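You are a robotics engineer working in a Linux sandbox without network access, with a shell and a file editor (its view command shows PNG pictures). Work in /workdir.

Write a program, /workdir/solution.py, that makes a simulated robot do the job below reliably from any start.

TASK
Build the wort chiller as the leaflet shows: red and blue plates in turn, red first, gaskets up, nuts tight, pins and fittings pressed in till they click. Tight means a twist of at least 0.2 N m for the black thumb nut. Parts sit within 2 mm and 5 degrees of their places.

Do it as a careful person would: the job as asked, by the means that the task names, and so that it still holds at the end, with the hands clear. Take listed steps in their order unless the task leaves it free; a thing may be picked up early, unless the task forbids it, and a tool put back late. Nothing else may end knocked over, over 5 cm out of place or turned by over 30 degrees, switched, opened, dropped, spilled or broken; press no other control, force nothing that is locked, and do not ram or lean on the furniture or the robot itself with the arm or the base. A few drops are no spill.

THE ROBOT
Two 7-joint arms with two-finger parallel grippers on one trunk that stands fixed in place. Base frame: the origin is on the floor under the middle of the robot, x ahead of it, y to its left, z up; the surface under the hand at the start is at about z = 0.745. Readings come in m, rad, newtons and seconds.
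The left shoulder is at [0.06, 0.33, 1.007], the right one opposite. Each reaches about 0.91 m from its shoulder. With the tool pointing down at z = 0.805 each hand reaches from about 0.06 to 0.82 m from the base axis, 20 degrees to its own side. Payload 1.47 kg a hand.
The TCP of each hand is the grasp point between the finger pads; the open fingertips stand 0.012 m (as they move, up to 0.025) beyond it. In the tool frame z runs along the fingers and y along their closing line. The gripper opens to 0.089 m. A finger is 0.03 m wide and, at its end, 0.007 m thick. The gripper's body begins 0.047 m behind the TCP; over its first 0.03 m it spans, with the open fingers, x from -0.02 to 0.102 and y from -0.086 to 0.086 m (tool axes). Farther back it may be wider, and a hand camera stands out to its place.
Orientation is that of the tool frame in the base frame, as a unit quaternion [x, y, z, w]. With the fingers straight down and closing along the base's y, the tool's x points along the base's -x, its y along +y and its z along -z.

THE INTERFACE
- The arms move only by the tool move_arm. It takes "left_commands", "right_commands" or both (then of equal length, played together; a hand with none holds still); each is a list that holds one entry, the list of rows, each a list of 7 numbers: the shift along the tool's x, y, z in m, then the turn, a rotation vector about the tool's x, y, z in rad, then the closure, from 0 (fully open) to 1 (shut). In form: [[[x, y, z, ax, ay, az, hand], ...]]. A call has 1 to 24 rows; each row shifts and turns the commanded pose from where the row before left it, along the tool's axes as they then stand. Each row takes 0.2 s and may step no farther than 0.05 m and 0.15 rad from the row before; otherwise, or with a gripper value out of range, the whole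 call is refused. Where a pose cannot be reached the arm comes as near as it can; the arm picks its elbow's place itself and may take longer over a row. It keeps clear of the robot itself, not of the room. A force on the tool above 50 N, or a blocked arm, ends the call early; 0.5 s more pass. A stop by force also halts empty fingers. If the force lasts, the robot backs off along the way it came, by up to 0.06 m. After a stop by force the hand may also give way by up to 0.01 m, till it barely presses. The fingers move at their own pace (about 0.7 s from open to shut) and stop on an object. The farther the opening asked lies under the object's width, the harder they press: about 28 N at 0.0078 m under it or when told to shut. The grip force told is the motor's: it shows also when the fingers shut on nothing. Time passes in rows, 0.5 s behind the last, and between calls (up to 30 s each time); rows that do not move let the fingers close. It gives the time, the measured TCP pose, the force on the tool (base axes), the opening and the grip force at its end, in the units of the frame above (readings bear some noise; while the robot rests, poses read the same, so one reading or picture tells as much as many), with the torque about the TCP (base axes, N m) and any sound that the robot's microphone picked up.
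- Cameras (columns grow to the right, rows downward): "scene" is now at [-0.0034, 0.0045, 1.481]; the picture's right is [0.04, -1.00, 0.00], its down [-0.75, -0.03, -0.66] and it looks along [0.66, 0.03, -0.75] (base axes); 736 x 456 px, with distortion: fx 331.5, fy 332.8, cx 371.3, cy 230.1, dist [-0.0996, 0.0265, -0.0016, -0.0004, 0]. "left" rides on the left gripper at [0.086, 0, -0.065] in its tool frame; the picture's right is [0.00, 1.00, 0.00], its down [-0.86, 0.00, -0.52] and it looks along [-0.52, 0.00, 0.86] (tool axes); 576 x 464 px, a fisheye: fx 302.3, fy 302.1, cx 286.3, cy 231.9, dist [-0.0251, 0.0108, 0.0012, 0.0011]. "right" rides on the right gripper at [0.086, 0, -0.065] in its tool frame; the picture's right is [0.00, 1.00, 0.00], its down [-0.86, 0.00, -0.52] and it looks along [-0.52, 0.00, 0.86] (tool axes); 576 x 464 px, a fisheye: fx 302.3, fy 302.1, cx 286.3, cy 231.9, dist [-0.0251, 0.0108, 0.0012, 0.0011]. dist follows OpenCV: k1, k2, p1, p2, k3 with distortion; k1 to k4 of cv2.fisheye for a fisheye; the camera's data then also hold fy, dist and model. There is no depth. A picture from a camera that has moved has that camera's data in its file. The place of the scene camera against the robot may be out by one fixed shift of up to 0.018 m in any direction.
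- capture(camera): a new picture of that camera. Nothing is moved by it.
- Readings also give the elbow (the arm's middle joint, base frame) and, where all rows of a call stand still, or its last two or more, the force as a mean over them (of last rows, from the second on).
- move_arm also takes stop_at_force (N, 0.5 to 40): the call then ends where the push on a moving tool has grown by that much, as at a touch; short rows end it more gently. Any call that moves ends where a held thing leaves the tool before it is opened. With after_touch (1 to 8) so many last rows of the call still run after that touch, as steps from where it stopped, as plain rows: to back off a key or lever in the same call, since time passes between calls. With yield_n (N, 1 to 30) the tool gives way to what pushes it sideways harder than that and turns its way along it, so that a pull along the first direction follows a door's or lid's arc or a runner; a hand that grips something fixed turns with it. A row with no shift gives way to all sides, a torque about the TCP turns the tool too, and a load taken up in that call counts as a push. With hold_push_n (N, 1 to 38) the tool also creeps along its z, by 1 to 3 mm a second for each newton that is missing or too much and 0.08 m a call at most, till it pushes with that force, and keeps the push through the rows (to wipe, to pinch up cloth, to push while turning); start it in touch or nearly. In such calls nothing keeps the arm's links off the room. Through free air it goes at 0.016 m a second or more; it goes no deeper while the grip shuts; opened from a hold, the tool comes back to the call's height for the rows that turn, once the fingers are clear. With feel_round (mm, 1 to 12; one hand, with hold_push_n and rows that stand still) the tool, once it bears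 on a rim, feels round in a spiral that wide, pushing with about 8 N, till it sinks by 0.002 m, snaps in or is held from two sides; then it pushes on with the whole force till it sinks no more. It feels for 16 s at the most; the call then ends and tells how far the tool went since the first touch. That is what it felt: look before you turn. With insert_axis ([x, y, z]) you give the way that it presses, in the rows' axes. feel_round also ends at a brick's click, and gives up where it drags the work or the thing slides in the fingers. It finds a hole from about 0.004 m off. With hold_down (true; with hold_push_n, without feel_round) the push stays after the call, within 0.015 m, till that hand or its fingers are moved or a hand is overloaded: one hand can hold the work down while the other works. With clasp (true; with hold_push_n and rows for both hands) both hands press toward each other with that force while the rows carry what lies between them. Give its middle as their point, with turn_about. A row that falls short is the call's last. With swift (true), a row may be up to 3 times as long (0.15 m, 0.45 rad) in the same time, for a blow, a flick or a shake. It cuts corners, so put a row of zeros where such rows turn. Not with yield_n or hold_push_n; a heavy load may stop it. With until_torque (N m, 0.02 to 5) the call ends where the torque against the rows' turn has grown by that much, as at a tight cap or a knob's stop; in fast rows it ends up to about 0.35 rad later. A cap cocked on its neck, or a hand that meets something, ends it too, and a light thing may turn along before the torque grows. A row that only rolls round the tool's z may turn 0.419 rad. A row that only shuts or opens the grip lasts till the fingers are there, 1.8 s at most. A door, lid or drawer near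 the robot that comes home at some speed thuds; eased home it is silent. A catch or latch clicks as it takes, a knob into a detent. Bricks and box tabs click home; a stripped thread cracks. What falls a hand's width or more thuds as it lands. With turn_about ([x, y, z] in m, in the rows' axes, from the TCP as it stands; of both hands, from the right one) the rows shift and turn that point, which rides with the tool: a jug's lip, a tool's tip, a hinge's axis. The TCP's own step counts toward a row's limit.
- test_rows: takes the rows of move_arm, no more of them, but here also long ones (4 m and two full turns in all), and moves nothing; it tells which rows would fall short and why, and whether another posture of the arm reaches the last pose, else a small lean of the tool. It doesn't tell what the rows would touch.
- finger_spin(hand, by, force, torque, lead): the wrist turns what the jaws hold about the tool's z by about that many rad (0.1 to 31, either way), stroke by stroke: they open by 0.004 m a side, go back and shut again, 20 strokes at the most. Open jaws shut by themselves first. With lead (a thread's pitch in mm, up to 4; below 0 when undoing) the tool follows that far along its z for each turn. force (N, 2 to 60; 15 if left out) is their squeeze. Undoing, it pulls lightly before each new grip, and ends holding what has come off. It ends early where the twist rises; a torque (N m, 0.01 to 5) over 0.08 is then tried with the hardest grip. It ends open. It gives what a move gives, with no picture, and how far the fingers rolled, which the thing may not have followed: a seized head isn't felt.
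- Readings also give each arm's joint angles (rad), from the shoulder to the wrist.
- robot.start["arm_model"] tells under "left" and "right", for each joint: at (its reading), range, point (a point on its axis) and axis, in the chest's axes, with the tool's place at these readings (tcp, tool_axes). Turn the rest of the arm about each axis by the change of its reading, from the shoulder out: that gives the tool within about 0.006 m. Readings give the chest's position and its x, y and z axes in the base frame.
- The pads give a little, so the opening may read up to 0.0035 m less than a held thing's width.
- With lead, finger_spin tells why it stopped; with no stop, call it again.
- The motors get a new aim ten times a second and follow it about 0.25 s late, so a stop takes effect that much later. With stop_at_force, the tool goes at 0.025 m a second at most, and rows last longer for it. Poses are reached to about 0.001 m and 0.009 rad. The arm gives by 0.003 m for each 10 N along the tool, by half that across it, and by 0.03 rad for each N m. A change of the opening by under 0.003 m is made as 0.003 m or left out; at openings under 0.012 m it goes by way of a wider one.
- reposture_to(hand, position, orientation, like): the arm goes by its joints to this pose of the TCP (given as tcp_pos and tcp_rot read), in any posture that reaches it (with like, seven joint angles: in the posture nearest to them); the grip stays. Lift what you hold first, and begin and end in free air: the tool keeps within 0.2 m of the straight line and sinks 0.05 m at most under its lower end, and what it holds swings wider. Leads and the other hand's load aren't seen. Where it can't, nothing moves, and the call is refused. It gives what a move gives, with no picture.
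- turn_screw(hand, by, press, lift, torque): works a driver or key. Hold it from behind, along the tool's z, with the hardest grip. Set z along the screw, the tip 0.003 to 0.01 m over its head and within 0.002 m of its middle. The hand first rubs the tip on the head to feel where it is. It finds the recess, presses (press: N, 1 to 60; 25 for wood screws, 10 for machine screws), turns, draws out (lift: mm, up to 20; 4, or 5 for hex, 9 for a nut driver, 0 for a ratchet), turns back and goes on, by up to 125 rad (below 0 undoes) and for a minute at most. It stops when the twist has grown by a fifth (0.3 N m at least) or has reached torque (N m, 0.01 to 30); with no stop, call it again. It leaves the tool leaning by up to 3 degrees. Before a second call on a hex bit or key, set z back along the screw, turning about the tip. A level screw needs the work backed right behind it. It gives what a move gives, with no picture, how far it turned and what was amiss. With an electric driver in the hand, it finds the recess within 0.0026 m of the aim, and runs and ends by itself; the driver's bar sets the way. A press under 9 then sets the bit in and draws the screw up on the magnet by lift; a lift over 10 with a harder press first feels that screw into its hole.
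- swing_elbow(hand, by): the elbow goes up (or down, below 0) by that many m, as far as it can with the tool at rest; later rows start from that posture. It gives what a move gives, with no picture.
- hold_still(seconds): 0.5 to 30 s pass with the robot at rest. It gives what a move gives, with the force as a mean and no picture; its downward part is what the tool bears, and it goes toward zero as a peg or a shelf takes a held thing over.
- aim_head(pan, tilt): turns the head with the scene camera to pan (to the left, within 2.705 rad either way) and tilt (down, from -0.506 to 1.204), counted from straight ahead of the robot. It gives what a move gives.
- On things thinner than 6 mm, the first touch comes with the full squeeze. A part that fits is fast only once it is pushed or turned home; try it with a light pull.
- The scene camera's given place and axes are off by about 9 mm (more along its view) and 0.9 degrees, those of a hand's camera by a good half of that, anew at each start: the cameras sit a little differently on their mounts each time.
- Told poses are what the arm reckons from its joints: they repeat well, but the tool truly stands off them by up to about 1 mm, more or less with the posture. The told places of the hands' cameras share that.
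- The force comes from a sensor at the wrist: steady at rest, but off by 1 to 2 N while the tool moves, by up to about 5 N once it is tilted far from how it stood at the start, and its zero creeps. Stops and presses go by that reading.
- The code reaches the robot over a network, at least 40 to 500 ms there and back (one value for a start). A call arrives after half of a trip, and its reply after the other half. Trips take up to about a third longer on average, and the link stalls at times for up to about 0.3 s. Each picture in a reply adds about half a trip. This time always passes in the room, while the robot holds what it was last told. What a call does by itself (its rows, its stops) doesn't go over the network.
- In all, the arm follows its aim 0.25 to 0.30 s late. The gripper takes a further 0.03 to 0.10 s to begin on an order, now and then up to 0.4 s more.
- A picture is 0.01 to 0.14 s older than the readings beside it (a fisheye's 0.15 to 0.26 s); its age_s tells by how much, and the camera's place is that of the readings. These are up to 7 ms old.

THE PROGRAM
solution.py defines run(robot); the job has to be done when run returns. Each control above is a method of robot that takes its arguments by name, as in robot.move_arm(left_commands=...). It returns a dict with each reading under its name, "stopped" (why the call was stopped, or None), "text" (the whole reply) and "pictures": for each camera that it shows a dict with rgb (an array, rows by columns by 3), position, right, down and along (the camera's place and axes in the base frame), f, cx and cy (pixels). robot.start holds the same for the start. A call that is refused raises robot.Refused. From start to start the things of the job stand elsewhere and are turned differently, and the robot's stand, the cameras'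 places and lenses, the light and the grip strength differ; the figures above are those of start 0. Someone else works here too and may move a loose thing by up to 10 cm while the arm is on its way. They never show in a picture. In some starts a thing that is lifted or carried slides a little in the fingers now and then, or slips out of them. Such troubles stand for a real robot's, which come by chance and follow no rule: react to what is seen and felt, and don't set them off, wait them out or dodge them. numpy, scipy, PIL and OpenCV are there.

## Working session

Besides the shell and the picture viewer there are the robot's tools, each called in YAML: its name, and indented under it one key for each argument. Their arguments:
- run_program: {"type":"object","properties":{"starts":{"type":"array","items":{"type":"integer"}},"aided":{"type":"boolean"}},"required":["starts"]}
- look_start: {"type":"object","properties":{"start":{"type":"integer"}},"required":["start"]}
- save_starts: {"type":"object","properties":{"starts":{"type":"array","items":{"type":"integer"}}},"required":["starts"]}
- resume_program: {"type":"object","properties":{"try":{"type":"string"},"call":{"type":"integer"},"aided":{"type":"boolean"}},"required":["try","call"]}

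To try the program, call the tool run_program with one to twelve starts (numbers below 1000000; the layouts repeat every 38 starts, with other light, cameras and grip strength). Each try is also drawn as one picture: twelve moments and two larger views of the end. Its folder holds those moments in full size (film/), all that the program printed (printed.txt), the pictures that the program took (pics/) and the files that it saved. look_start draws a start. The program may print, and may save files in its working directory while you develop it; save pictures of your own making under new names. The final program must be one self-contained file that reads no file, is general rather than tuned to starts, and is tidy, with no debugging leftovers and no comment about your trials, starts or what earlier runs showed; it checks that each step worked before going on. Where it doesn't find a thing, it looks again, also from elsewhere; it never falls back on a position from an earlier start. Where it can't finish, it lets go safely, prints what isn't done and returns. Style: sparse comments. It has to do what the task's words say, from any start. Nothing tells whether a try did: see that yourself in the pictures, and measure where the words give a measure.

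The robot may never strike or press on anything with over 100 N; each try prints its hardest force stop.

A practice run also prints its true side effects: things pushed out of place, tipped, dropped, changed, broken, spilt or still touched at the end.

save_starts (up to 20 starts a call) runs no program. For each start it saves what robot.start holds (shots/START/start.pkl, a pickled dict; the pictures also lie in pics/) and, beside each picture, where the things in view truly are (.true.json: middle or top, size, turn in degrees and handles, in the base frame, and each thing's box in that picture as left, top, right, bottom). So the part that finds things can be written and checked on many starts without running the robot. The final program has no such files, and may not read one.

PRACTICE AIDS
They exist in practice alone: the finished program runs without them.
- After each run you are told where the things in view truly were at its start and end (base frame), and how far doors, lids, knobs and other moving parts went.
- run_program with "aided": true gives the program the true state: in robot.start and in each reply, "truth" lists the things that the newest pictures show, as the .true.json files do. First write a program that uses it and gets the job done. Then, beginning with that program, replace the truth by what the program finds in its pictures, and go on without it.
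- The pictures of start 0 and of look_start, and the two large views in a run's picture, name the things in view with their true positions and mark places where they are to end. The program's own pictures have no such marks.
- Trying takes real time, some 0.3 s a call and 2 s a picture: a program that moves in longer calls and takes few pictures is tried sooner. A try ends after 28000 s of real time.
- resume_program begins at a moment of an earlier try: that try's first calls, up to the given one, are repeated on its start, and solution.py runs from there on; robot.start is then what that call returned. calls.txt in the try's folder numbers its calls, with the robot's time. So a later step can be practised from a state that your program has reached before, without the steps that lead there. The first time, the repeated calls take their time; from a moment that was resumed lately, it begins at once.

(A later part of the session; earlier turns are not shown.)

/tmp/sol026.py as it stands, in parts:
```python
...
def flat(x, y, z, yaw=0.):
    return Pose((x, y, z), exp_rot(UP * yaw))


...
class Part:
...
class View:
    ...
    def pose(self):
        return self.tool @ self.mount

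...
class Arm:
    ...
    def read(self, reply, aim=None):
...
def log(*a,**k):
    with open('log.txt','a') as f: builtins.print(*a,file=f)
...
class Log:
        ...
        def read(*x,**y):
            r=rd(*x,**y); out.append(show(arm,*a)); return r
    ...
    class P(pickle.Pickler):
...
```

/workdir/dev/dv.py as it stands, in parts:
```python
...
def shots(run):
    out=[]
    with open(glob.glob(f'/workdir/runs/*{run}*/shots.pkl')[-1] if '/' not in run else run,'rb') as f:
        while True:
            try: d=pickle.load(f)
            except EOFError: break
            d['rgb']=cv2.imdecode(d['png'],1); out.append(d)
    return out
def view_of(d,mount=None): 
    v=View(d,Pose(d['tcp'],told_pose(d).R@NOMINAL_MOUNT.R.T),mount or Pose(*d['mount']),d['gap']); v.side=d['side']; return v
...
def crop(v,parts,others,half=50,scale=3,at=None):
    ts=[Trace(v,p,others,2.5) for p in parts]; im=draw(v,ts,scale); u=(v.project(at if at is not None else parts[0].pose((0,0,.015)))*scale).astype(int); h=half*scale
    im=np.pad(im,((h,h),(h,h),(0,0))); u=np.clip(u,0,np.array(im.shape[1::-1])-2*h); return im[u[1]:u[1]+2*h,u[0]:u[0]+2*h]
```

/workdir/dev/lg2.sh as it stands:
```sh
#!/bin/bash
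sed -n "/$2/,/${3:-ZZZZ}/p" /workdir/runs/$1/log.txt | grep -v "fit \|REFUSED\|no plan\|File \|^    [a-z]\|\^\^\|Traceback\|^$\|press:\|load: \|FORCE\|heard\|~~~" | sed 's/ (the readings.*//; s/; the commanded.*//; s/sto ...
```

```bash
cd /workdir/runs; L=027_start34/log.txt; a=$(grep -n "DROP nut f 2.00" $L | head -1 | cut -d: -f1); sed -n "$a,+14p" $L | cut -c1-150; echo ...; a=$(grep -n "call 447" $L | head -1 | cut -d: -f1); sed -n "$a,+12p" $L | cut -c1-150; echo ...; a=$(grep -n "call 576" $L | head -1 | cut -d: -f1); sed -n "$a,+12p" $L | cut -c1-150;  echo ...; a=$(grep -n "call 731" $L | head -1 | cut -d: -f1); sed -n "$((a-22)),${a}p" $L | cut -c1-150; cat ../dev/dv.py; cat ../dev/sv.py
```

```text
   DROP nut f 2.00 call 383
   TROUBLE Lost('the nut slipped out of the hand') at [0.6565 0.0986 0.8663] call 384
   search [0.656 0.099 0.847] ['nut'] shot 73 call 387
     cand nut sup -57 q0.08 mid [ 0.515 -0.042  0.756] tilt 0
     cand nut sup -58 q0.09 mid [0.515 0.101 0.756] tilt 0
     cand nut sup -60 q0.07 mid [ 0.515 -0.007  0.756] tilt 0
     cand nut sup -59 q0.08 mid [0.508 0.041 0.756] tilt 0
     cand nut sup 28 q0.53 mid [0.657 0.098 0.827] tilt 48
     cand nut sup 1 q0.41 mid [0.657 0.1   0.826] tilt 48
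     cand nut sup -33 q0.11 mid [0.522 0.061 0.758] tilt 48
     cand nut sup -32 q0.11 mid [0.522 0.043 0.758] tilt 48
     cand nut sup -31 q0.10 mid [0.522 0.009 0.758] tilt 48
     cand nut sup -31 q0.17 mid [0.516 0.021 0.758] tilt 48
     cand nut sup 57 q0.64 mid [0.657 0.099 0.829] tilt 0
   sweep_again 0 ['nut'] shot 76 call 397
...
   search [0.654 0.102 0.812] ['nut'] shot 89 call 447
     cand nut sup -61 q0.06 mid [ 0.513 -0.04   0.756] tilt 0
     cand nut sup -38 q0.19 mid [0.509 0.064 0.756] tilt 0
     cand nut sup -51 q0.11 mid [0.506 0.038 0.756] tilt 0
     cand nut sup -36 q0.16 mid [0.509 0.011 0.756] tilt 0
     cand nut sup 7 q0.44 mid [0.657 0.1   0.825] tilt 48
     cand nut sup 4 q0.42 mid [0.657 0.1   0.825] tilt 49
     cand nut sup -33 q0.18 mid [0.515 0.057 0.758] tilt 48
     cand nut sup -33 q0.17 mid [0.515 0.041 0.758] tilt 48
     cand nut sup -33 q0.15 mid [0.516 0.015 0.758] tilt 48
     cand nut sup -32 q0.18 mid [ 0.511 -0.028  0.758] tilt 48
   search [0.661 0.115 0.745] ['nut'] shot 92 call 458
     cand nut sup -56 q0.10 mid [ 0.52  -0.026  0.756] tilt 0
...
   search [0.576 0.07  0.745] ['nut'] shot 111 call 576
     cand nut sup 92 q0.95 mid [0.576 0.071 0.756] tilt 0
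     cand nut sup 92 q0.95 mid [0.576 0.071 0.756] tilt 0
     cand nut sup 92 q0.95 mid [0.576 0.071 0.756] tilt 0
     cand nut sup 70 q0.83 mid [0.657 0.098 0.826] tilt 0
     cand nut sup 6 q0.71 mid [0.667 0.116 0.757] tilt 90
     cand nut sup 1 q0.41 mid [0.58  0.072 0.757] tilt 47
     cand nut sup 3 q0.45 mid [0.657 0.118 0.758] tilt 48
   enter nut [0.5765 0.0707 0.745 ] yaw 0 tilt 0 stray
   enter nut [0.6569 0.0984 0.8159] yaw 0 tilt 0 stray
   pick left nut [0.6569 0.0984 0.8159] lean 0 cant 0 p[ 0.  0. 29.] seat
   fit nut v[114] q0.73 p[0.6556 0.0981 0.8158] d[-0.1 -0.1 -0.1] dyaw0.0 tilt0.0
   fit nut v[115] q0.75 p[0.6564 0.0984 0.8158] d[ 0.8  0.3 -0.1] dyaw0.0 tilt0.0
...
   pick left nut [0.5766 0.0706 0.7446] lean 0 cant 0 p[ 0.  0. 29.] seat
   fit nut v[141] q0.95 p[0.5766 0.0713 0.7449] d[-0.   0.  -0.1] dyaw0.0 tilt0.0
   fit nut v[142] q0.99 p[0.5764 0.0709 0.7448] d[-0.3 -0.4 -0.2] dyaw0.0 tilt0.0
   take True gap 23.2 F[-0.8  0.1 -1.2]
   load: slide [-0.1 -0.1 -0.4] tilt 0.2
   fit base+ v[143] q0.18 p[0.6798 0.0124 0.7449] d[-3.   0.2 -0.1] dyaw-1.0 tilt0.0
   set down at [0.5764 0.0696 0.745 ]
   search [0.576 0.07  0.745] ['nut'] shot 144 call 712
     cand nut sup 90 q0.93 mid [0.576 0.07  0.756] tilt 0
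     cand nut sup 90 q0.93 mid [0.576 0.07  0.756] tilt 0
     cand nut sup 90 q0.93 mid [0.576 0.07  0.756] tilt 0
     cand nut sup 71 q0.76 mid [0.65  0.106 0.826] tilt 0
     cand nut sup 90 q0.93 mid [0.576 0.07  0.756] tilt 0
     cand nut sup -16 q0.30 mid [0.654 0.111 0.823] tilt 91
     cand nut sup 1 q0.43 mid [0.657 0.124 0.757] tilt 90
   enter nut [0.5764 0.0696 0.745 ] yaw 0 tilt 0 stray
   fit base+ v[147, 148, 149] q0.21 p[0.6806 0.0127 0.7464] d[-2.2  0.5  1.4] dyaw-0.4 tilt0.1
   fit base+ v[147, 148, 149] q0.11 p[ 0.8992 -0.0436  0.745 ] d[ 0.4 -0.  -0. ] dyaw-0.8 tilt0.0
   fit base+ v[147, 148, 149] q0.08 p[ 0.4904 -0.0735  0.7449] d[ 1.5  0.3 -0.1] dyaw-1.6 tilt0.0
   fit base+ v[147, 148, 149] q0.06 p[ 0.5757 -0.1767  0.745 ] d[-1.2  1.  -0. ] dyaw-0.6 tilt0.0
   fit base+ v[147, 148, 149] q0.09 p[0.6457 0.1548 0.7449] d[ 1.   0.6 -0.1] dyaw-0.3 tilt0.0
   fit base+ v[147, 148, 149] q0.20 p[0.9097 0.0709 0.745 ] d[ 1.   0.5 -0. ] dyaw-0.8 tilt0.0
   TROUBLE Trouble('the base is not where it was') at [0.6825 0.0124 0.9051] call 731
import pickle, sys, time, json, glob
for _f in sorted(glob.glob('/workdir/dev/p[0-9]*.py')): exec(compile(open(_f).read(),_f,'exec'))
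from mont import mont
np.set_printoptions(precision=3, suppress=True, linewidth=160)
NOM=Pose((0.0863,0,-0.0648),np.array([[0,1,0],[-0.8557,0,-0.5175],[-0.5175,0,0.8557]]).T/1.0)
u,_,vt=np.linalg.svd(NOM.R); NOM.R=u@vt
def draw(view, traces, scale=2, gamma=0.8):
    im=cv2.resize((255*(view.data['rgb']/255.)**gamma).astype(np.uint8),None,fx=scale,fy=scale,interpolation=cv2.INTER_CUBIC)
    for t in traces:
        if not len(t): continue
        for u,g in zip(view.project(t.part.pose(t.local)),t.agreement()):
            x,y=np.round((u+0.5)*scale-1).astype(int)
            im[y:y+2,x:x+2]=(0,255,0) if g else (255,0,255)
    return im
def truth(s):
    d={}
    for c in ['scene','left','right']:
        for t in json.load(open(f'/workdir/shots/{s%38}/pics/000_{c}.true.json'))['things']: d[(t['name'],tuple(t['centre']))]=t
    K={'chiller base':'base','red chiller plate':'red plate','blue chiller plate':'blue plate','chiller cover plate':'cover','brass guide pin':'pin','black thumb nut':'nut'}
    return [Part(K[t['name']],flat(*t['centre'][:2],t['foot_top_z'][0],np.radians(t['yaw']))) for t in d.values()]
def oldview(c,mount=NOM):
    return View(c,Pose(c['tcp'],told_pose(c).R@NOM.R.T),mount,c['gap'])
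from scipy.spatial import cKDTree
def regress(fn, x0, pairs, others, free, prior=1.0, reaches=(4,3,2.5,2.5), bias=True):
    """fit shape parameters (mm) together with the freedoms; fn(params, view) -> shape"""
    x=np.array(x0,float); b=0.
    for reach in reaches:
        for v,p in pairs: p.shape=fn(x,v)
        if free: refine(pairs,others,free,[reach])
        n=len(x)+1; N=n+6*len(free); rows=[]
        for v,p in pairs:
            t=Trace(v,p,others,2.0)
            if len(t)<6: continue
            t.measure(reach); r,g=t.residual(); eye=p.pose.inv()(v.pose.p); step=max(2.0*norm(p.pose.p-v.pose.p)/v.focal[0],0.8*MM)
            pts=lambda sh: np.vstack([s.edges(eye,step)[0] for s in sh if s.traced])
            A=pts(p.shape); idx=cKDTree(A).query(t.local)[1]; J=np.zeros((len(t),N))
            for k in range(len(x)):
                B=pts(fn(x+1e-7*np.eye(len(x))[k],v))
                if len(B)!=len(A): B=2*A-pts(fn(x-1e-7*np.eye(len(x))[k],v))
                J[:,k]=(((B-A)[idx]/1e-7)@p.pose.R.T*g).sum(1)
            J[:,len(x)]=-1*bias
            for k,f in enumerate(free):
                j=f.jacobian(t,g)
                if j is not None: J[:,n+6*k:n+6*k+6]=j
            rows.append((J,r,t.weight))
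        J,r,w0=(np.concatenate(a) for a in zip(*rows))
        P=np.r_[[1/prior**2]*len(x),10,np.concatenate([f.sigma**-2 for f in free]+[[]])]; X=np.r_[x-x0,0,np.concatenate([f.x for f in free]+[[]])]
        d=np.zeros(N)
        for it in range(5):
            w=0.5*w0/(1+((r+J@d)/(0.2*reach))**2); H=J.T@(J*w[:,None])+np.diag(P); d=-np.linalg.solve(H,J.T@(w*r)+P*X)
        x=x+d[:len(x)]; b=d[len(x)]
        for k,f in enumerate(free): f.x=f.x+d[n+6*k:n+6*k+6]; f.apply()
    for v,p in pairs: p.shape=fn(x,v)
    print('params',x,'sd',np.sqrt(np.diag(np.linalg.inv(H)))[:len(x)],'bias %.2f med %.2f n %d'%(b,np.median(abs(r+J@d)[w0>.3]),len(r)))
    return x
def start(s): return pickle.load(open(f'/workdir/shots/{s}/start.pkl','rb'))
def start_views(s):
    st=start(s); out=[View(st['pictures']['scene'])]
    for c in ('left','right'):
        d=st['pictures'][c]; out.append(View(d,Pose(st[c+'_tcp_pos'],told_pose(d).R@NOMINAL_MOUNT.R.T),NOMINAL_MOUNT,st[c+'_finger_gap']))
    return out
def shots(run):
    out=[]
    with open(glob.glob(f'/workdir/runs/*{run}*/shots.pkl')[-1] if '/' not in run else run,'rb') as f:
        while True:
            try: d=pickle.load(f)
            except EOFError: break
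            d['rgb']=cv2.imdecode(d['png'],1); out.append(d)
    return out
def view_of(d,mount=None): 
    v=View(d,Pose(d['tcp'],told_pose(d).R@NOMINAL_MOUNT.R.T),mount or Pose(*d['mount']),d['gap']); v.side=d['side']; return v
def survey14(s):
    CAL=pickle.load(open('/workdir/dev/cal14.pkl','rb'))
    return [view_of(d,Pose(*CAL[s,d['side']])) for d in shots(f'014_start{s}')[2:]], (flat(0.8,0.01,0.745) if s!=49 else flat(.573,-.562,0.745,-PI/4))
def crop(v,parts,others,half=50,scale=3,at=None):
    ts=[Trace(v,p,others,2.5) for p in parts]; im=draw(v,ts,scale); u=(v.project(at if at is not None else parts[0].pose((0,0,.015)))*scale).astype(int); h=half*scale
    im=np.pad(im,((h,h),(h,h),(0,0))); u=np.clip(u,0,np.array(im.shape[1::-1])-2*h); return im[u[1]:u[1]+2*h,u[0]:u[0]+2*h]
# sv.py RUN i j k ... : shots side by side
from dv import *
S=shots(sys.argv[1]); idx=list(map(int,sys.argv[2:])); ims=[cv2.putText(S[i]['rgb'][:,40:-40].copy(),str(i),(5,25),0,.8,(255,255,0),2) for i in idx]
while len(ims)%3 and len(ims)>3: ims.append(0*ims[0])
cv2.imwrite('/workdir/pics/m.png',np.vstack([np.hstack(ims[i:i+3]) for i in range(0,len(ims),3)])[...,::-1])
```

```bash
cd /workdir/dev; python sv.py 027_start34 73 74 75 147 148 149; for s in 27 30 32; do ./lg2.sh 027_start$s '== 12' | grep -v "cand .* q0\.[0-4]\|cand .* sup -" | grep -v "take True\|lower \|release" > /tmp/l$s.txt; wc -l /tmp/l$s.txt; done; cat /tmp/l27.txt
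```

```text
94 /tmp/l27.txt
79 /tmp/l30.txt
113 /tmp/l32.txt
== 12 putting on a nut call 350 t 536
 pick right nut [0.5575 0.0943 0.745 ] lean 0 cant 0 p[ 0. 0. 29.] seat
 DROP nut f 0.81 call 363
 TROUBLE Lost('the nut slipped out of the hand') at [0.606 0.0977 0.8891] call 364
 search [0.606 0.098 0.871] ['nut'] shot 67 call 367
 sweep_again 0 ['nut'] shot 70 call 378
 search [0.816 0.524 0.756] ['nut'] shot 80 call 415
 search [0.651 0.02 0.865] ['nut'] shot 81 call 419
 search [0.674 0.128 0.792] ['nut'] shot 84 call 428
 cand nut sup 14 q0.56 mid [0.556 0.234 0.75 ] tilt 180
 cand nut sup 27 q0.74 mid [ 0.702 -0.005 0.757] tilt 90
 search [ 0.508 -0.462 0.756] ['nut'] shot 87 call 437
 search [ 0.546 -0.508 0.756] ['nut'] shot 90 call 448
 pick left nut [0.5543 0.2808 0.745 ] lean 0 cant 0 p[ 0. 0. 29.] seat
== 13 putting on a nut call 483 t 791
 pick left nut [0.5571 0.2328 0.7449] lean 15 cant 0 p[-6. 3. 32.] seat
 DROP nut f 1.00 call 496
 TROUBLE Lost('the nut slipped out of the hand') at [ 0.6947 -0.0588 0.8902] call 497
 search [ 0.701 -0.061 0.869] ['nut'] shot 99 call 500
 cand nut sup 4 q0.50 mid [ 0.697 -0.057 0.779] tilt 90
 cand nut sup 5 q0.53 mid [ 0.697 -0.057 0.779] tilt 90
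 cand nut sup 44 q0.60 mid [ 0.702 -0.06 0.83 ] tilt 0
 sweep_again 0 ['nut'] shot 102 call 510
 search [0.818 0.526 0.756] ['nut'] shot 112 call 546
 search [ 0.699 -0.08 0.78 ] ['nut'] shot 112 call 546
 search [0.651 0.02 0.865] ['nut'] shot 115 call 557
 cand nut sup 104 q0.86 mid [ 0.702 -0.06 0.827] tilt 0
 enter nut [ 0.7015 -0.0603 0.8168] yaw 0 tilt 0 stray
 search [0.674 0.128 0.79 ] ['nut'] shot 118 call 568
 cand nut sup 19 q0.65 mid [0.707 0.001 0.757] tilt 90
 search [ 0.508 -0.462 0.756] ['nut'] shot 121 call 577
 search [ 0.548 -0.508 0.756] ['nut'] shot 124 call 587
== 14 putting on a nut call 600 t 1036
 pick left nut [0.5798 0.3428 0.7447] lean 0 cant 0 p[ 0. 0. 29.] seat
== 15 putting on a nut call 622 t 1072
 sweep_again 0.5 ['nut'] shot 131 call 622
 search [0.742 0.526 0.756] ['nut'] shot 140 call 655
 search [0.671 0.103 0.768] ['nut'] shot 140 call 655
 search [ 0.832 -0.506 0.756] ['nut'] shot 143 call 665
 search [0.81 0.514 0.756] ['nut'] shot 146 call 676
 sweep_again -0.5 ['nut'] shot 146 call 676
 search [ 0.51 -0.416 0.756] ['nut'] shot 155 call 707
 search [0.616 0.115 0.745] ['nut'] shot 158 call 718
 cand nut sup 6 q0.51 mid [0.646 0.121 0.756] tilt 0
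 search [0.664 0.125 0.792] ['nut'] shot 161 call 729
 search [0.616 0.03 0.802] ['nut'] shot 164 call 738
 cand nut sup 10 q0.70 mid [0.611 0.031 0.78 ] tilt 90
 search [ 0.744 -0.508 0.756] ['nut'] shot 167 call 747
 search [ 0.51 -0.466 0.756] ['nut'] shot 170 call 757
<run_path>.Hopeless: a nut is nowhere on the table
== 16 tightening the nuts call 766 t 1378
== 17 a red fitting call 766 t 1378
 pick left red fitting [0.5374 0.3806 0.7449] lean 0 cant 0 p[ 0. 0. 32.] seat
 #787 the left tool went since the first touch: [0.0009, 0.001, -0.0049]
== 18 a red fitting call 810 t 1456
 pick left red fitting [0.6136 0.4903 0.7449] lean 12 cant 0 p[-3. -5. 34.] seat
 DROP red fitting f 0.77 call 823
 TROUBLE Lost('the red fitting slipped out of the hand') at [0.7009 0.1037 0.8924] call 824
 search [0.707 0.104 0.868] ['red fitting'] shot 179 call 827
 cand red fitting sup 66 q0.69 mid [0.832 0.176 0.754] tilt 91
 cand red fitting sup 76 q0.73 mid [0.832 0.175 0.754] tilt 90
 enter red fitting [0.83 0.1846 0.7538] yaw -79 tilt 90 stray
 shift red fitting False
<run_path>.Hopeless: no hand can take a red fitting from where it lies
== 19 a blue fitting call 837 t 1499
 pick left blue fitting [0.5436 0.4638 0.745 ] lean 0 cant 0 p[ 0. 0. 32.] seat
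 #856 the left tool went since the first touch: [0.0009, 0.0005, -0.0053]
== 20 a blue fitting call 865 t 1554
 pick left blue fitting [0.6703 0.3425 0.7447] lean 0 cant 0 p[ 0. 0. 32.] seat
 DROP blue fitting f 0.84 call 878
 TROUBLE Lost('the blue fitting slipped out of the hand') at [0.6715 0.0335 0.8882] call 879
 search [0.672 0.033 0.866] ['blue fitting'] shot 188 call 882
 cand blue fitting sup 134 q0.84 mid [0.671 0.035 0.822] tilt 0
 cand blue fitting sup 133 q0.83 mid [0.671 0.035 0.822] tilt 0
 enter blue fitting [0.6711 0.0353 0.8118] yaw 0 tilt 0 stray
 shift blue fitting False
<run_path>.Hopeless: no hand can take a blue fitting from where it lies
== 21 the thermometer call 892 t 1594
 pick left thermometer [0.6511 0.1831 0.7726] lean 0 cant 0 p[ 0. 0. 24.] seat
 DROP thermometer f 0.79 call 905
 TROUBLE Lost('the thermometer slipped out of the hand') at [0.663 0.0527 0.9139] call 906
 search [0.663 0.053 0.896] ['thermometer'] shot 193 call 909
 sweep_again 0 ['thermometer'] shot 196 call 919
 search [0.651 0.183 0.777] ['thermometer'] shot 206 call 955
 search [0.614 0.128 0.745] ['thermometer'] shot 209 call 965
 search [0.684 0.135 0.745] ['thermometer'] shot 212 call 974
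 sweep_again 0.5 ['thermometer'] shot 215 call 983
 search [0.651 0.183 0.777] ['thermometer'] shot 224 call 1016
 search [0.691 0.135 0.745] ['thermometer'] shot 227 call 1026
 sweep_again -0.5 ['thermometer'] shot 230 call 1035
 search [0.651 0.183 0.778] ['thermometer'] shot 239 call 1068
 search [0.684 0.135 0.745] ['thermometer'] shot 242 call 1078
 search [0.616 0.128 0.745] ['thermometer'] shot 245 call 1087
<run_path>.Hopeless: a thermometer is nowhere on the table
```

View /workdir/pics/m.png

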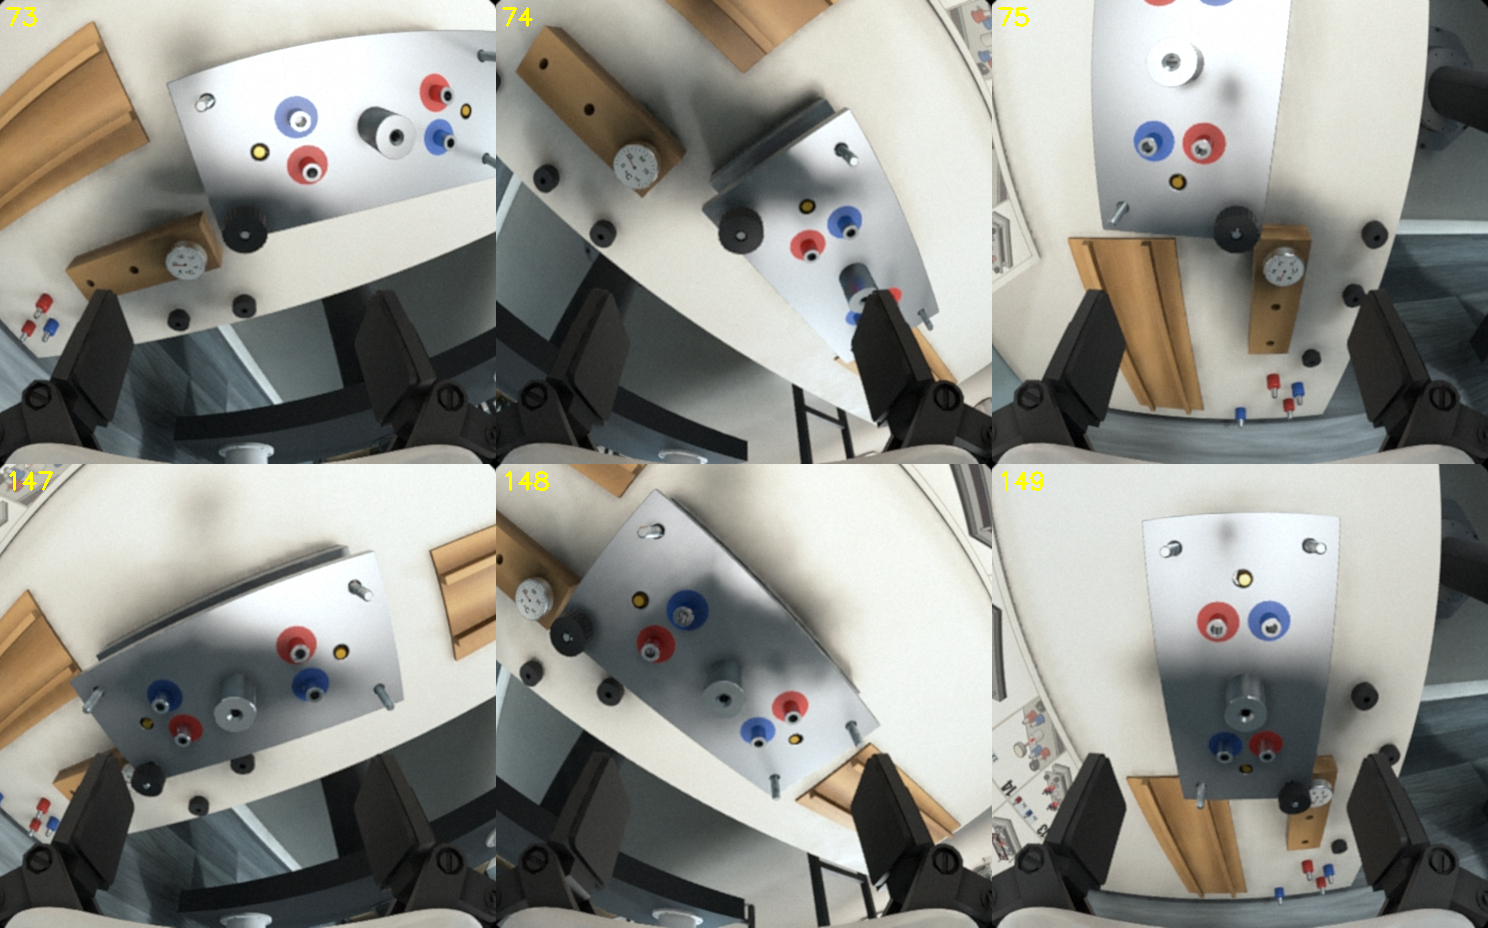

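```bash
cd /workdir/dev; grep -v "^ search\|^ #" /tmp/l30.txt; echo; echo; grep -v "^ #" /tmp/l32.txt | cut -c1-110
```

```text
== 12 putting on a nut call 347 t 434
 pick left nut [0.55 0.0846 0.7452] lean 0 cant 0 p[ 0. 0. 29.] seat
== 13 putting on a nut call 369 t 464
 pick right nut [0.5599 0.2035 0.7449] lean 8 cant 0 p[-2. -2. 31.] seat
 DROP nut f 0.32 call 383
 TROUBLE Lost('the nut slipped out of the hand') at [0.622 0.122 0.8863] call 384
 cand nut sup 89 q0.97 mid [0.623 0.124 0.756] tilt 0
 cand nut sup 89 q0.97 mid [0.623 0.124 0.756] tilt 0
 cand nut sup 29 q0.58 mid [0.625 0.128 0.757] tilt 48
 enter nut [0.6232 0.1241 0.745 ] yaw 0 tilt 0 stray
 pick left nut [0.6232 0.1241 0.745 ] lean 22 cant 0 p[-5. 8. 32.] seat
== 14 putting on a nut call 419 t 541
 pick left nut [0.5543 0.295 0.745 ] lean 0 cant 0 p[ 0. 0. 29.] seat
 DROP nut f 0.36 call 432
 TROUBLE Lost('the nut slipped out of the hand') at [0.6308 0.2298 0.896 ] call 433
 cand nut sup 7 q0.52 mid [0.702 0.105 0.758] tilt 48
 cand nut sup 86 q0.83 mid [0.63 0.232 0.779] tilt 0
 enter nut [0.6303 0.2324 0.769 ] yaw 0 tilt 0 stray
 pick left nut [0.6303 0.2324 0.769 ] lean 0 cant 0 p[ 0. 0. 29.] seat
== 15 putting on a nut call 467 t 616
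 pick left nut [0.5537 0.3447 0.7449] lean 8 cant 0 p[-2. 2. 31.] seat
== 16 tightening the nuts call 488 t 643
== 17 a red fitting call 488 t 643
 pick left red fitting [0.5454 0.4253 0.7449] lean 0 cant 0 p[ 0. 0. 32.] seat
== 18 a red fitting call 519 t 681
 pick left red fitting [0.6477 0.3622 0.745 ] lean 8 cant 0 p[-2. -2. 34.] seat
== 19 a blue fitting call 564 t 754
 pick left blue fitting [0.6713 0.443 0.745 ] lean 0 cant 0 p[ 0. 0. 32.] seat
 LOST blue fitting [0.6712 0.4433 0.745 ] [100]
 cand blue fitting sup 124 q0.82 mid [0.671 0.443 0.755] tilt 0
 cand blue fitting sup 122 q0.81 mid [0.671 0.443 0.755] tilt 0
 enter blue fitting [0.6712 0.4432 0.745 ] yaw 0 tilt 0 stray
 pick left blue fitting [0.6712 0.4432 0.745 ] lean 0 cant 0 p[ 0. 0. 32.] seat
 LOST blue fitting [0.6714 0.4433 0.745 ] [105]
 cand blue fitting sup 118 q0.80 mid [0.671 0.443 0.755] tilt 0
 cand blue fitting sup 117 q0.79 mid [0.671 0.443 0.755] tilt 0
 enter blue fitting [0.6711 0.4434 0.745 ] yaw 0 tilt 0 stray
 pick left blue fitting [0.6711 0.4434 0.745 ] lean 0 cant 0 p[ 0. 0. 32.] seat
 DROP blue fitting f 0.69 call 613
 TROUBLE Lost('the blue fitting slipped out of the hand') at [0.7116 0.1759 0.8888] call 614
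 cand blue fitting sup 112 q0.76 mid [0.711 0.178 0.755] tilt 0
 cand blue fitting sup 112 q0.76 mid [0.711 0.178 0.755] tilt 0
 enter blue fitting [0.7106 0.1779 0.745 ] yaw 0 tilt 0 stray
 pick left blue fitting [0.7106 0.1779 0.745 ] lean 8 cant 0 p[-3. 0. 34.] seat
== 20 a blue fitting call 670 t 883
 pick left blue fitting [0.6076 0.493 0.7448] lean 12 cant 0 p[-3. -5. 34.] seat
 DROP blue fitting f 1.00 call 683
 TROUBLE Lost('the blue fitting slipped out of the hand') at [ 0.6627 -0.0379 0.8895] call 684
 sweep_again 0 ['blue fitting'] shot 123 call 698
 cand blue fitting sup 5 q0.67 mid [ 0.684 -0.084 0.754] tilt 89
 cand blue fitting sup 32 q0.58 mid [ 0.714 -0.087 0.754] tilt 91
 sweep_again 0.5 ['blue fitting'] shot 139 call 754
 sweep_again -0.5 ['blue fitting'] shot 154 call 806
 cand blue fitting sup 8 q0.66 mid [ 0.689 -0.084 0.754] tilt 89
 cand blue fitting sup 6 q0.61 mid [ 0.687 -0.072 0.754] tilt 90
 cand blue fitting sup 18 q0.89 mid [ 0.684 -0.072 0.777] tilt 91
<run_path>.Hopeless: a blue fitting is nowhere on the table
== 21 the thermometer call 849 t 1193
 pick left thermometer [0.6202 0.2022 0.7728] lean 8 cant 0 p[ 2. -2. 25.] seat
 DROP thermometer f 0.36 call 863
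 TROUBLE Lost('the thermometer slipped out of the hand') at [0.6492 0.1332 0.9105] call 864
 cand thermometer sup 96 q0.83 mid [0.652 0.134 0.772] tilt 0
 cand thermometer sup 96 q0.83 mid [0.652 0.134 0.772] tilt 0
 cand thermometer sup 97 q0.83 mid [0.652 0.134 0.772] tilt 0
 enter thermometer [0.6524 0.1342 0.767 ] yaw 0 tilt 0 stray
 pick left thermometer [0.6524 0.1342 0.767 ] lean 8 cant 0 p[ 0. 3. 25.] seat


== 12 putting on a nut call 496 t 878
 pick left nut [0.5889 0.3249 0.7451] lean 0 cant 0 p[ 0. 0. 29.] seat
== 13 putting on a nut call 519 t 915
 pick left nut [0.5841 0.204 0.745 ] lean 0 cant 0 p[ 0. 0. 29.] seat
 DROP nut f 0.72 call 532
 TROUBLE Lost('the nut slipped out of the hand') at [0.6354 0.0078 0.8942] call 533
 search [0.635 0.008 0.875] ['nut'] shot 101 call 536
 cand nut sup 115 q0.92 mid [0.634 0.008 0.824] tilt 0
 cand nut sup 7 q0.58 mid [0.63 0.013 0.783] tilt 48
 cand nut sup 17 q0.63 mid [0.635 0.041 0.757] tilt 90
 enter nut [0.6339 0.0083 0.8139] yaw 0 tilt 0 stray
 pick left nut [0.6339 0.0083 0.8139] lean 0 cant 0 p[ 0. 0. 29.] seat
== 14 putting on a nut call 568 t 1021
 pick left nut [0.5686 0.1585 0.745 ] lean 0 cant 0 p[ 0. 0. 29.] seat
 DROP nut f 0.33 call 581
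 TROUBLE Lost('the nut slipped out of the hand') at [0.593 0.1373 0.8875] call 582
 search [0.593 0.138 0.869] ['nut'] shot 110 call 585
 cand nut sup 56 q0.75 mid [0.725 0.184 0.762] tilt 90
 cand nut sup 3 q0.63 mid [0.584 0.002 0.817] tilt 90
 cand nut sup 10 q0.55 mid [0.567 0.118 0.758] tilt 48
 enter nut [0.7239 0.1738 0.7623] yaw 82 tilt 90 stray
 pick left nut [0.7239 0.1738 0.7623] lean 90 cant 0 p[-20. 5. 18.] SHIFT
 shift nut True
 set down at [0.5765 0.1897 0.7568]
 search [0.577 0.19 0.757] ['nut'] shot 115 call 612
 cand nut sup 73 q0.80 mid [0.585 0.196 0.758] tilt 90
 cand nut sup 16 q0.62 mid [0.563 0.118 0.756] tilt 90
 cand nut sup 73 q0.80 mid [0.585 0.196 0.758] tilt 90
 cand nut sup 19 q0.56 mid [0.596 0.119 0.758] tilt 48
 cand nut sup 21 q0.56 mid [0.576 0.123 0.756] tilt 0
 enter nut [0.5748 0.1932 0.7575] yaw 15 tilt 90 stray
 pick left nut [0.5748 0.1932 0.7575] lean 70 cant 0 p[-20. 0. 26.] SHIFT
 shift nut True
 set down at [0.7264 0.0096 0.749 ]
 search [0.726 0.01 0.749] ['nut'] shot 120 call 641
 cand nut sup 44 q0.66 mid [0.74 0.049 0.756] tilt 0
 cand nut sup 66 q0.82 mid [0.74 0.049 0.751] tilt 180
 cand nut sup 11 q0.50 mid [0.638 0.012 0.757] tilt 90
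 cand nut sup 19 q0.59 mid [ 0.638 -0.003 0.757] tilt 90
 cand nut sup 17 q0.56 mid [0.64 0.037 0.757] tilt 90
 enter nut [0.7397 0.0494 0.7614] yaw -90 tilt 180 stray
 pick left nut [0.7397 0.0494 0.7614] lean 130 cant 0 p[ 3. 11. -14.] SHIFT
 shift nut True
 set down at [0.5765 0.1897 0.7648]
 search [0.577 0.19 0.765] ['nut'] shot 125 call 672
 cand nut sup 13 q0.65 mid [0.563 0.117 0.758] tilt 48
 cand nut sup 6 q0.50 mid [0.566 0.119 0.758] tilt 48
 pick left nut [0.5544 0.2715 0.7453] lean 0 cant 0 p[ 0. 0. 29.] seat
== 15 putting on a nut call 704 t 1320
 sweep_again 0.5 ['nut'] shot 132 call 704
 search [ 0.818 -0.506 0.756] ['nut'] shot 141 call 738
 search [ 0.519 -0.273 0.86 ] ['nut'] shot 144 call 751
 search [0.636 0.062 0.745] ['nut'] shot 147 call 760
 cand nut sup 4 q0.52 mid [ 0.514 -0.018 0.758] tilt 48
 cand nut sup 19 q0.66 mid [ 0.632 -0.009 0.757] tilt 90
 search [0.745 0.528 0.756] ['nut'] shot 150 call 771
 sweep_again -0.5 ['nut'] shot 150 call 771
 search [0.891 0.526 0.756] ['nut'] shot 159 call 803
 search [0.587 0.117 0.745] ['nut'] shot 159 call 803
 cand nut sup 7 q0.53 mid [0.595 0.019 0.825] tilt 90
 cand nut sup 12 q0.63 mid [0.565 0.122 0.758] tilt 48
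 search [0.859 0.26 0.8 ] ['nut'] shot 162 call 813
 search [ 0.51 -0.428 0.756] ['nut'] shot 165 call 822
 search [ 0.736 -0.508 0.756] ['nut'] shot 168 call 833
<run_path>.Hopeless: a nut is nowhere on the table
== 16 tightening the nuts call 846 t 1632
== 17 a red fitting call 846 t 1632
 pick left red fitting [0.6833 0.4218 0.7452] lean 0 cant 0 p[ 0. 0. 32.] seat
 DROP red fitting f 0.61 call 860
 TROUBLE Lost('the red fitting slipped out of the hand') at [0.6487 0.1905 0.8877] call 861
 search [0.649 0.19 0.866] ['red fitting'] shot 173 call 864
 sweep_again 0 ['red fitting'] shot 176 call 874
 search [ 0.744 -0.06 0.755] ['red fitting'] shot 186 call 910
 cand red fitting sup 39 q0.59 mid [ 0.742 -0.061 0.753] tilt 91
 enter red fitting [ 0.7333 -0.0566 0.7535] yaw -24 tilt 91 stray
 pick right red fitting [ 0.7333 -0.0566 0.7535] lean 91 cant 89 p[-21. -6. 17.] SHIFT
 shift red fitting True
 set down at [ 0.7264 -0.0204 0.7542]
 search [ 0.726 -0.02 0.754] ['red fitting'] shot 191 call 938
 cand red fitting sup 49 q0.62 mid [ 0.724 -0.03 0.754] tilt 88
 enter red fitting [ 0.7284 -0.0208 0.7535] yaw -113 tilt 88 stray
 pick right red fitting [ 0.7284 -0.0208 0.7535] lean 80 cant 0 p[-21. 0. 25.] SHIFT
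 shift red fitting True
 set down at [0.5765 0.2797 0.745 ]
 search [0.577 0.28 0.745] ['red fitting'] shot 196 call 968
 cand red fitting sup 147 q0.86 mid [0.576 0.281 0.755] tilt 0
 cand red fitting sup 148 q0.87 mid [0.576 0.281 0.755] tilt 0
 enter red fitting [0.5757 0.2809 0.745 ] yaw 0 tilt 0 stray
 pick left red fitting [0.5757 0.2809 0.745 ] lean 0 cant 0 p[ 0. 0. 32.] seat
== 18 a red fitting call 1023 t 1963
 sweep_again 0.5 [] shot 203 call 1023
 sweep_again -0.5 [] shot 212 call 1057
<run_path>.Hopeless: a red fitting is nowhere on the table
== 19 a blue fitting call 1091 t 2079
 pick left blue fitting [0.5491 0.3463 0.7451] lean 0 cant 0 p[ 0. 0. 32.] seat
== 20 a blue fitting call 1135 t 2147
 pick left blue fitting [0.5605 0.4071 0.745 ] lean 0 cant 0 p[ 0. 0. 32.] seat
 DROP blue fitting f 2.00 call 1153
== 21 the thermometer call 1200 t 2267
 pick left thermometer [0.6477 0.2007 0.774 ] lean 0 cant 0 p[ 0. 0. 24.] seat
 DROP thermometer f 0.26 call 1213
 TROUBLE Lost('the thermometer slipped out of the hand') at [0.6382 0.1505 0.9052] call 1214
 search [0.638 0.151 0.887] ['thermometer'] shot 233 call 1217
 cand thermometer sup 101 q0.85 mid [0.647 0.141 0.762] tilt 57
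 cand thermometer sup 100 q0.85 mid [0.647 0.141 0.762] tilt 57
 cand thermometer sup 100 q0.85 mid [0.647 0.141 0.762] tilt 57
 enter thermometer [0.6512 0.1395 0.7591] yaw 159 tilt 57 stray
 shift thermometer False
<run_path>.Hopeless: no hand can take a thermometer from where it lies
```

```bash
cd /workdir/dev; grep -n "fit blue fitting\|fit red fitting" /workdir/runs/027_start30/log.txt | sed -n 1,40p | cut -c1-130; python sv.py 027_start30 99 100 105 120 121 122
```

```text
293:   fit red fitting v[91] q0.78 p[0.5456 0.4257 0.745 ] d[ 0.  0. -0.] dyaw0.0 tilt0.0
294:   fit red fitting v[92] q0.67 p[0.5456 0.4255 0.745 ] d[ 0.1 -0.2 -0. ] dyaw0.0 tilt0.0
306:   fit red fitting v[95] q0.95 p[0.6478 0.3623 0.745 ] d[-0.  0. -0.] dyaw0.0 tilt0.0
307:   fit red fitting v[96] q0.76 p[0.6481 0.3621 0.745 ] d[ 0.3 -0.2 -0. ] dyaw0.0 tilt0.0
316:   fit red fitting v[98] q0.85 p[ 0.6947 -0.0334  0.8158] d[-0.5  0.8  3.4] dyaw0.0 tilt0.2
324:   fit blue fitting v[99] q0.64 p[0.6712 0.4433 0.745 ] d[ 0. -0. -0.] dyaw0.0 tilt0.0
325:   fit blue fitting v[100] q0.46 p[0.672  0.4433 0.745 ] d[ 0.8  0.1 -0. ] dyaw0.0 tilt0.0
332:   fit blue fitting v[104] q0.66 p[0.6714 0.4433 0.745 ] d[-0. -0. -0.] dyaw0.0 tilt0.0
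333:   fit blue fitting v[105] q0.46 p[0.6721 0.4429 0.7449] d[ 0.7 -0.4 -0.1] dyaw0.0 tilt0.0
340:   fit blue fitting v[109] q0.70 p[0.6713 0.4433 0.745 ] d[ 0.  0. -0.] dyaw0.0 tilt0.0
341:   fit blue fitting v[110] q0.60 p[0.672  0.4431 0.7449] d[ 0.7 -0.1 -0.1] dyaw0.0 tilt0.0
351:   fit blue fitting v[114] q0.77 p[0.7109 0.1778 0.745 ] d[ 0.  0. -0.] dyaw0.0 tilt0.0
352:   fit blue fitting v[115] q0.67 p[0.7113 0.1777 0.745 ] d[ 0.4 -0.1 -0. ] dyaw0.0 tilt0.0
360:   fit blue fitting v[117] q0.89 p[0.685  0.0495 0.8151] d[-0.6 -0.2  2.6] dyaw0.0 tilt0.2
368:   fit blue fitting v[118] q0.75 p[0.6076 0.4926 0.7449] d[-0.   0.  -0.1] dyaw0.0 tilt0.0
369:   fit blue fitting v[119] q0.76 p[0.6077 0.4924 0.7448] d[ 0.1 -0.1 -0.2] dyaw0.0 tilt0.0
```

View /workdir/pics/m.png

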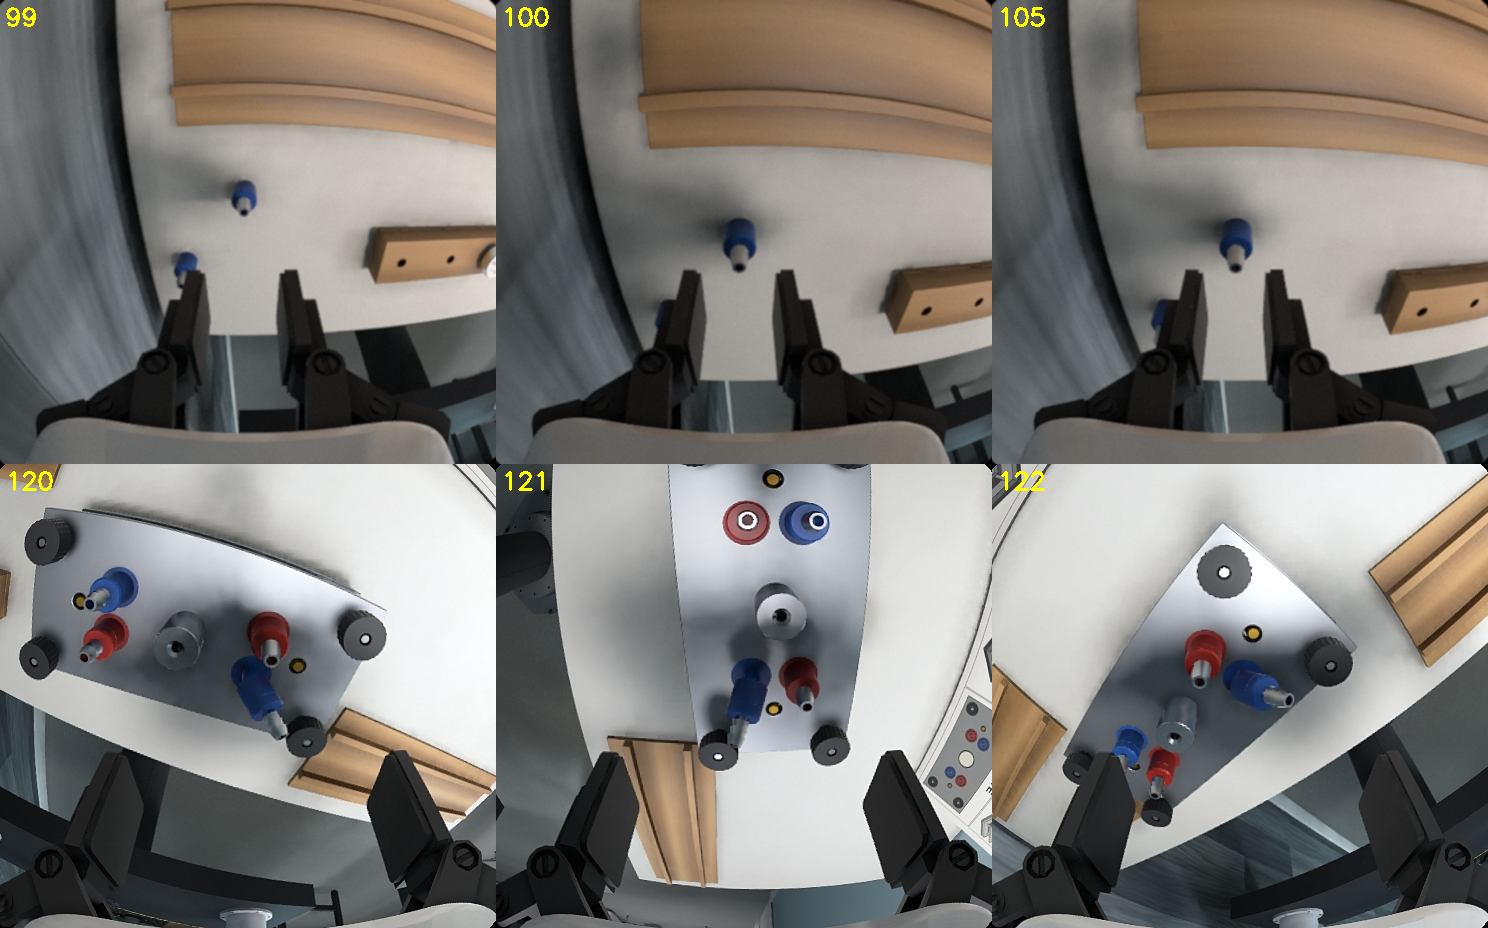

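```bash
cd /workdir/dev; cat > t48.py <<'E'
from dv import *
import re
# close views of standing fittings, from logs
C=[]
for run in sorted(glob.glob('/workdir/runs/02[467]_*')):
    L=open(run+'/log.txt').read(); S=None
    for m in re.finditer(r'fit (red|blue) fitting v\[(\d+)\] q([\d.]+) p\[ *([-\d.]+) +([-\d.]+) +([-\d.]+) *\]',L):
        p=np.array(m.groups()[3:],float)
        if p[2]<0.75:
            S=S or shots(run+'/shots.pkl'); d=S[int(m[2])]; C.append((run[-12:],m[1]+' fitting',float(m[3]),p,{k:v for k,v in d.items() if k!='png'}))
pickle.dump(C,open('/tmp/fit_views.pkl','wb'))
q=np.array([c[2] for c in C]); print(len(C),np.sort(q)[:30],np.median(q))
C.sort(key=lambda c:c[2]); ims=[]
for c in C[:5]+C[len(C)//2:][:3]+C[-2:]:
    v=view_of(c[4]); P=Part(c[1],flat(*c[3])); ims.append(cv2.putText(np.ascontiguousarray(crop(v,[P],[],36,5,P.pose((0,0,.017)))),'%.2f'%c[2],(5,25),0,.8,(255,255,0),2))
cv2.imwrite('/workdir/pics/m.png',np.vstack([np.hstack(ims[:5]),np.hstack(ims[5:])])[...,::-1])
E
python t48.py
```

```text
100 [0.46 0.46 0.5  0.51 0.53 0.54 0.56 0.58 0.58 0.59 0.6  0.6  0.6  0.61 0.63 0.63 0.64 0.64 0.64 0.64 0.64 0.64 0.66 0.66 0.66 0.67 0.67 0.67 0.67 0.68] 0.76
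```

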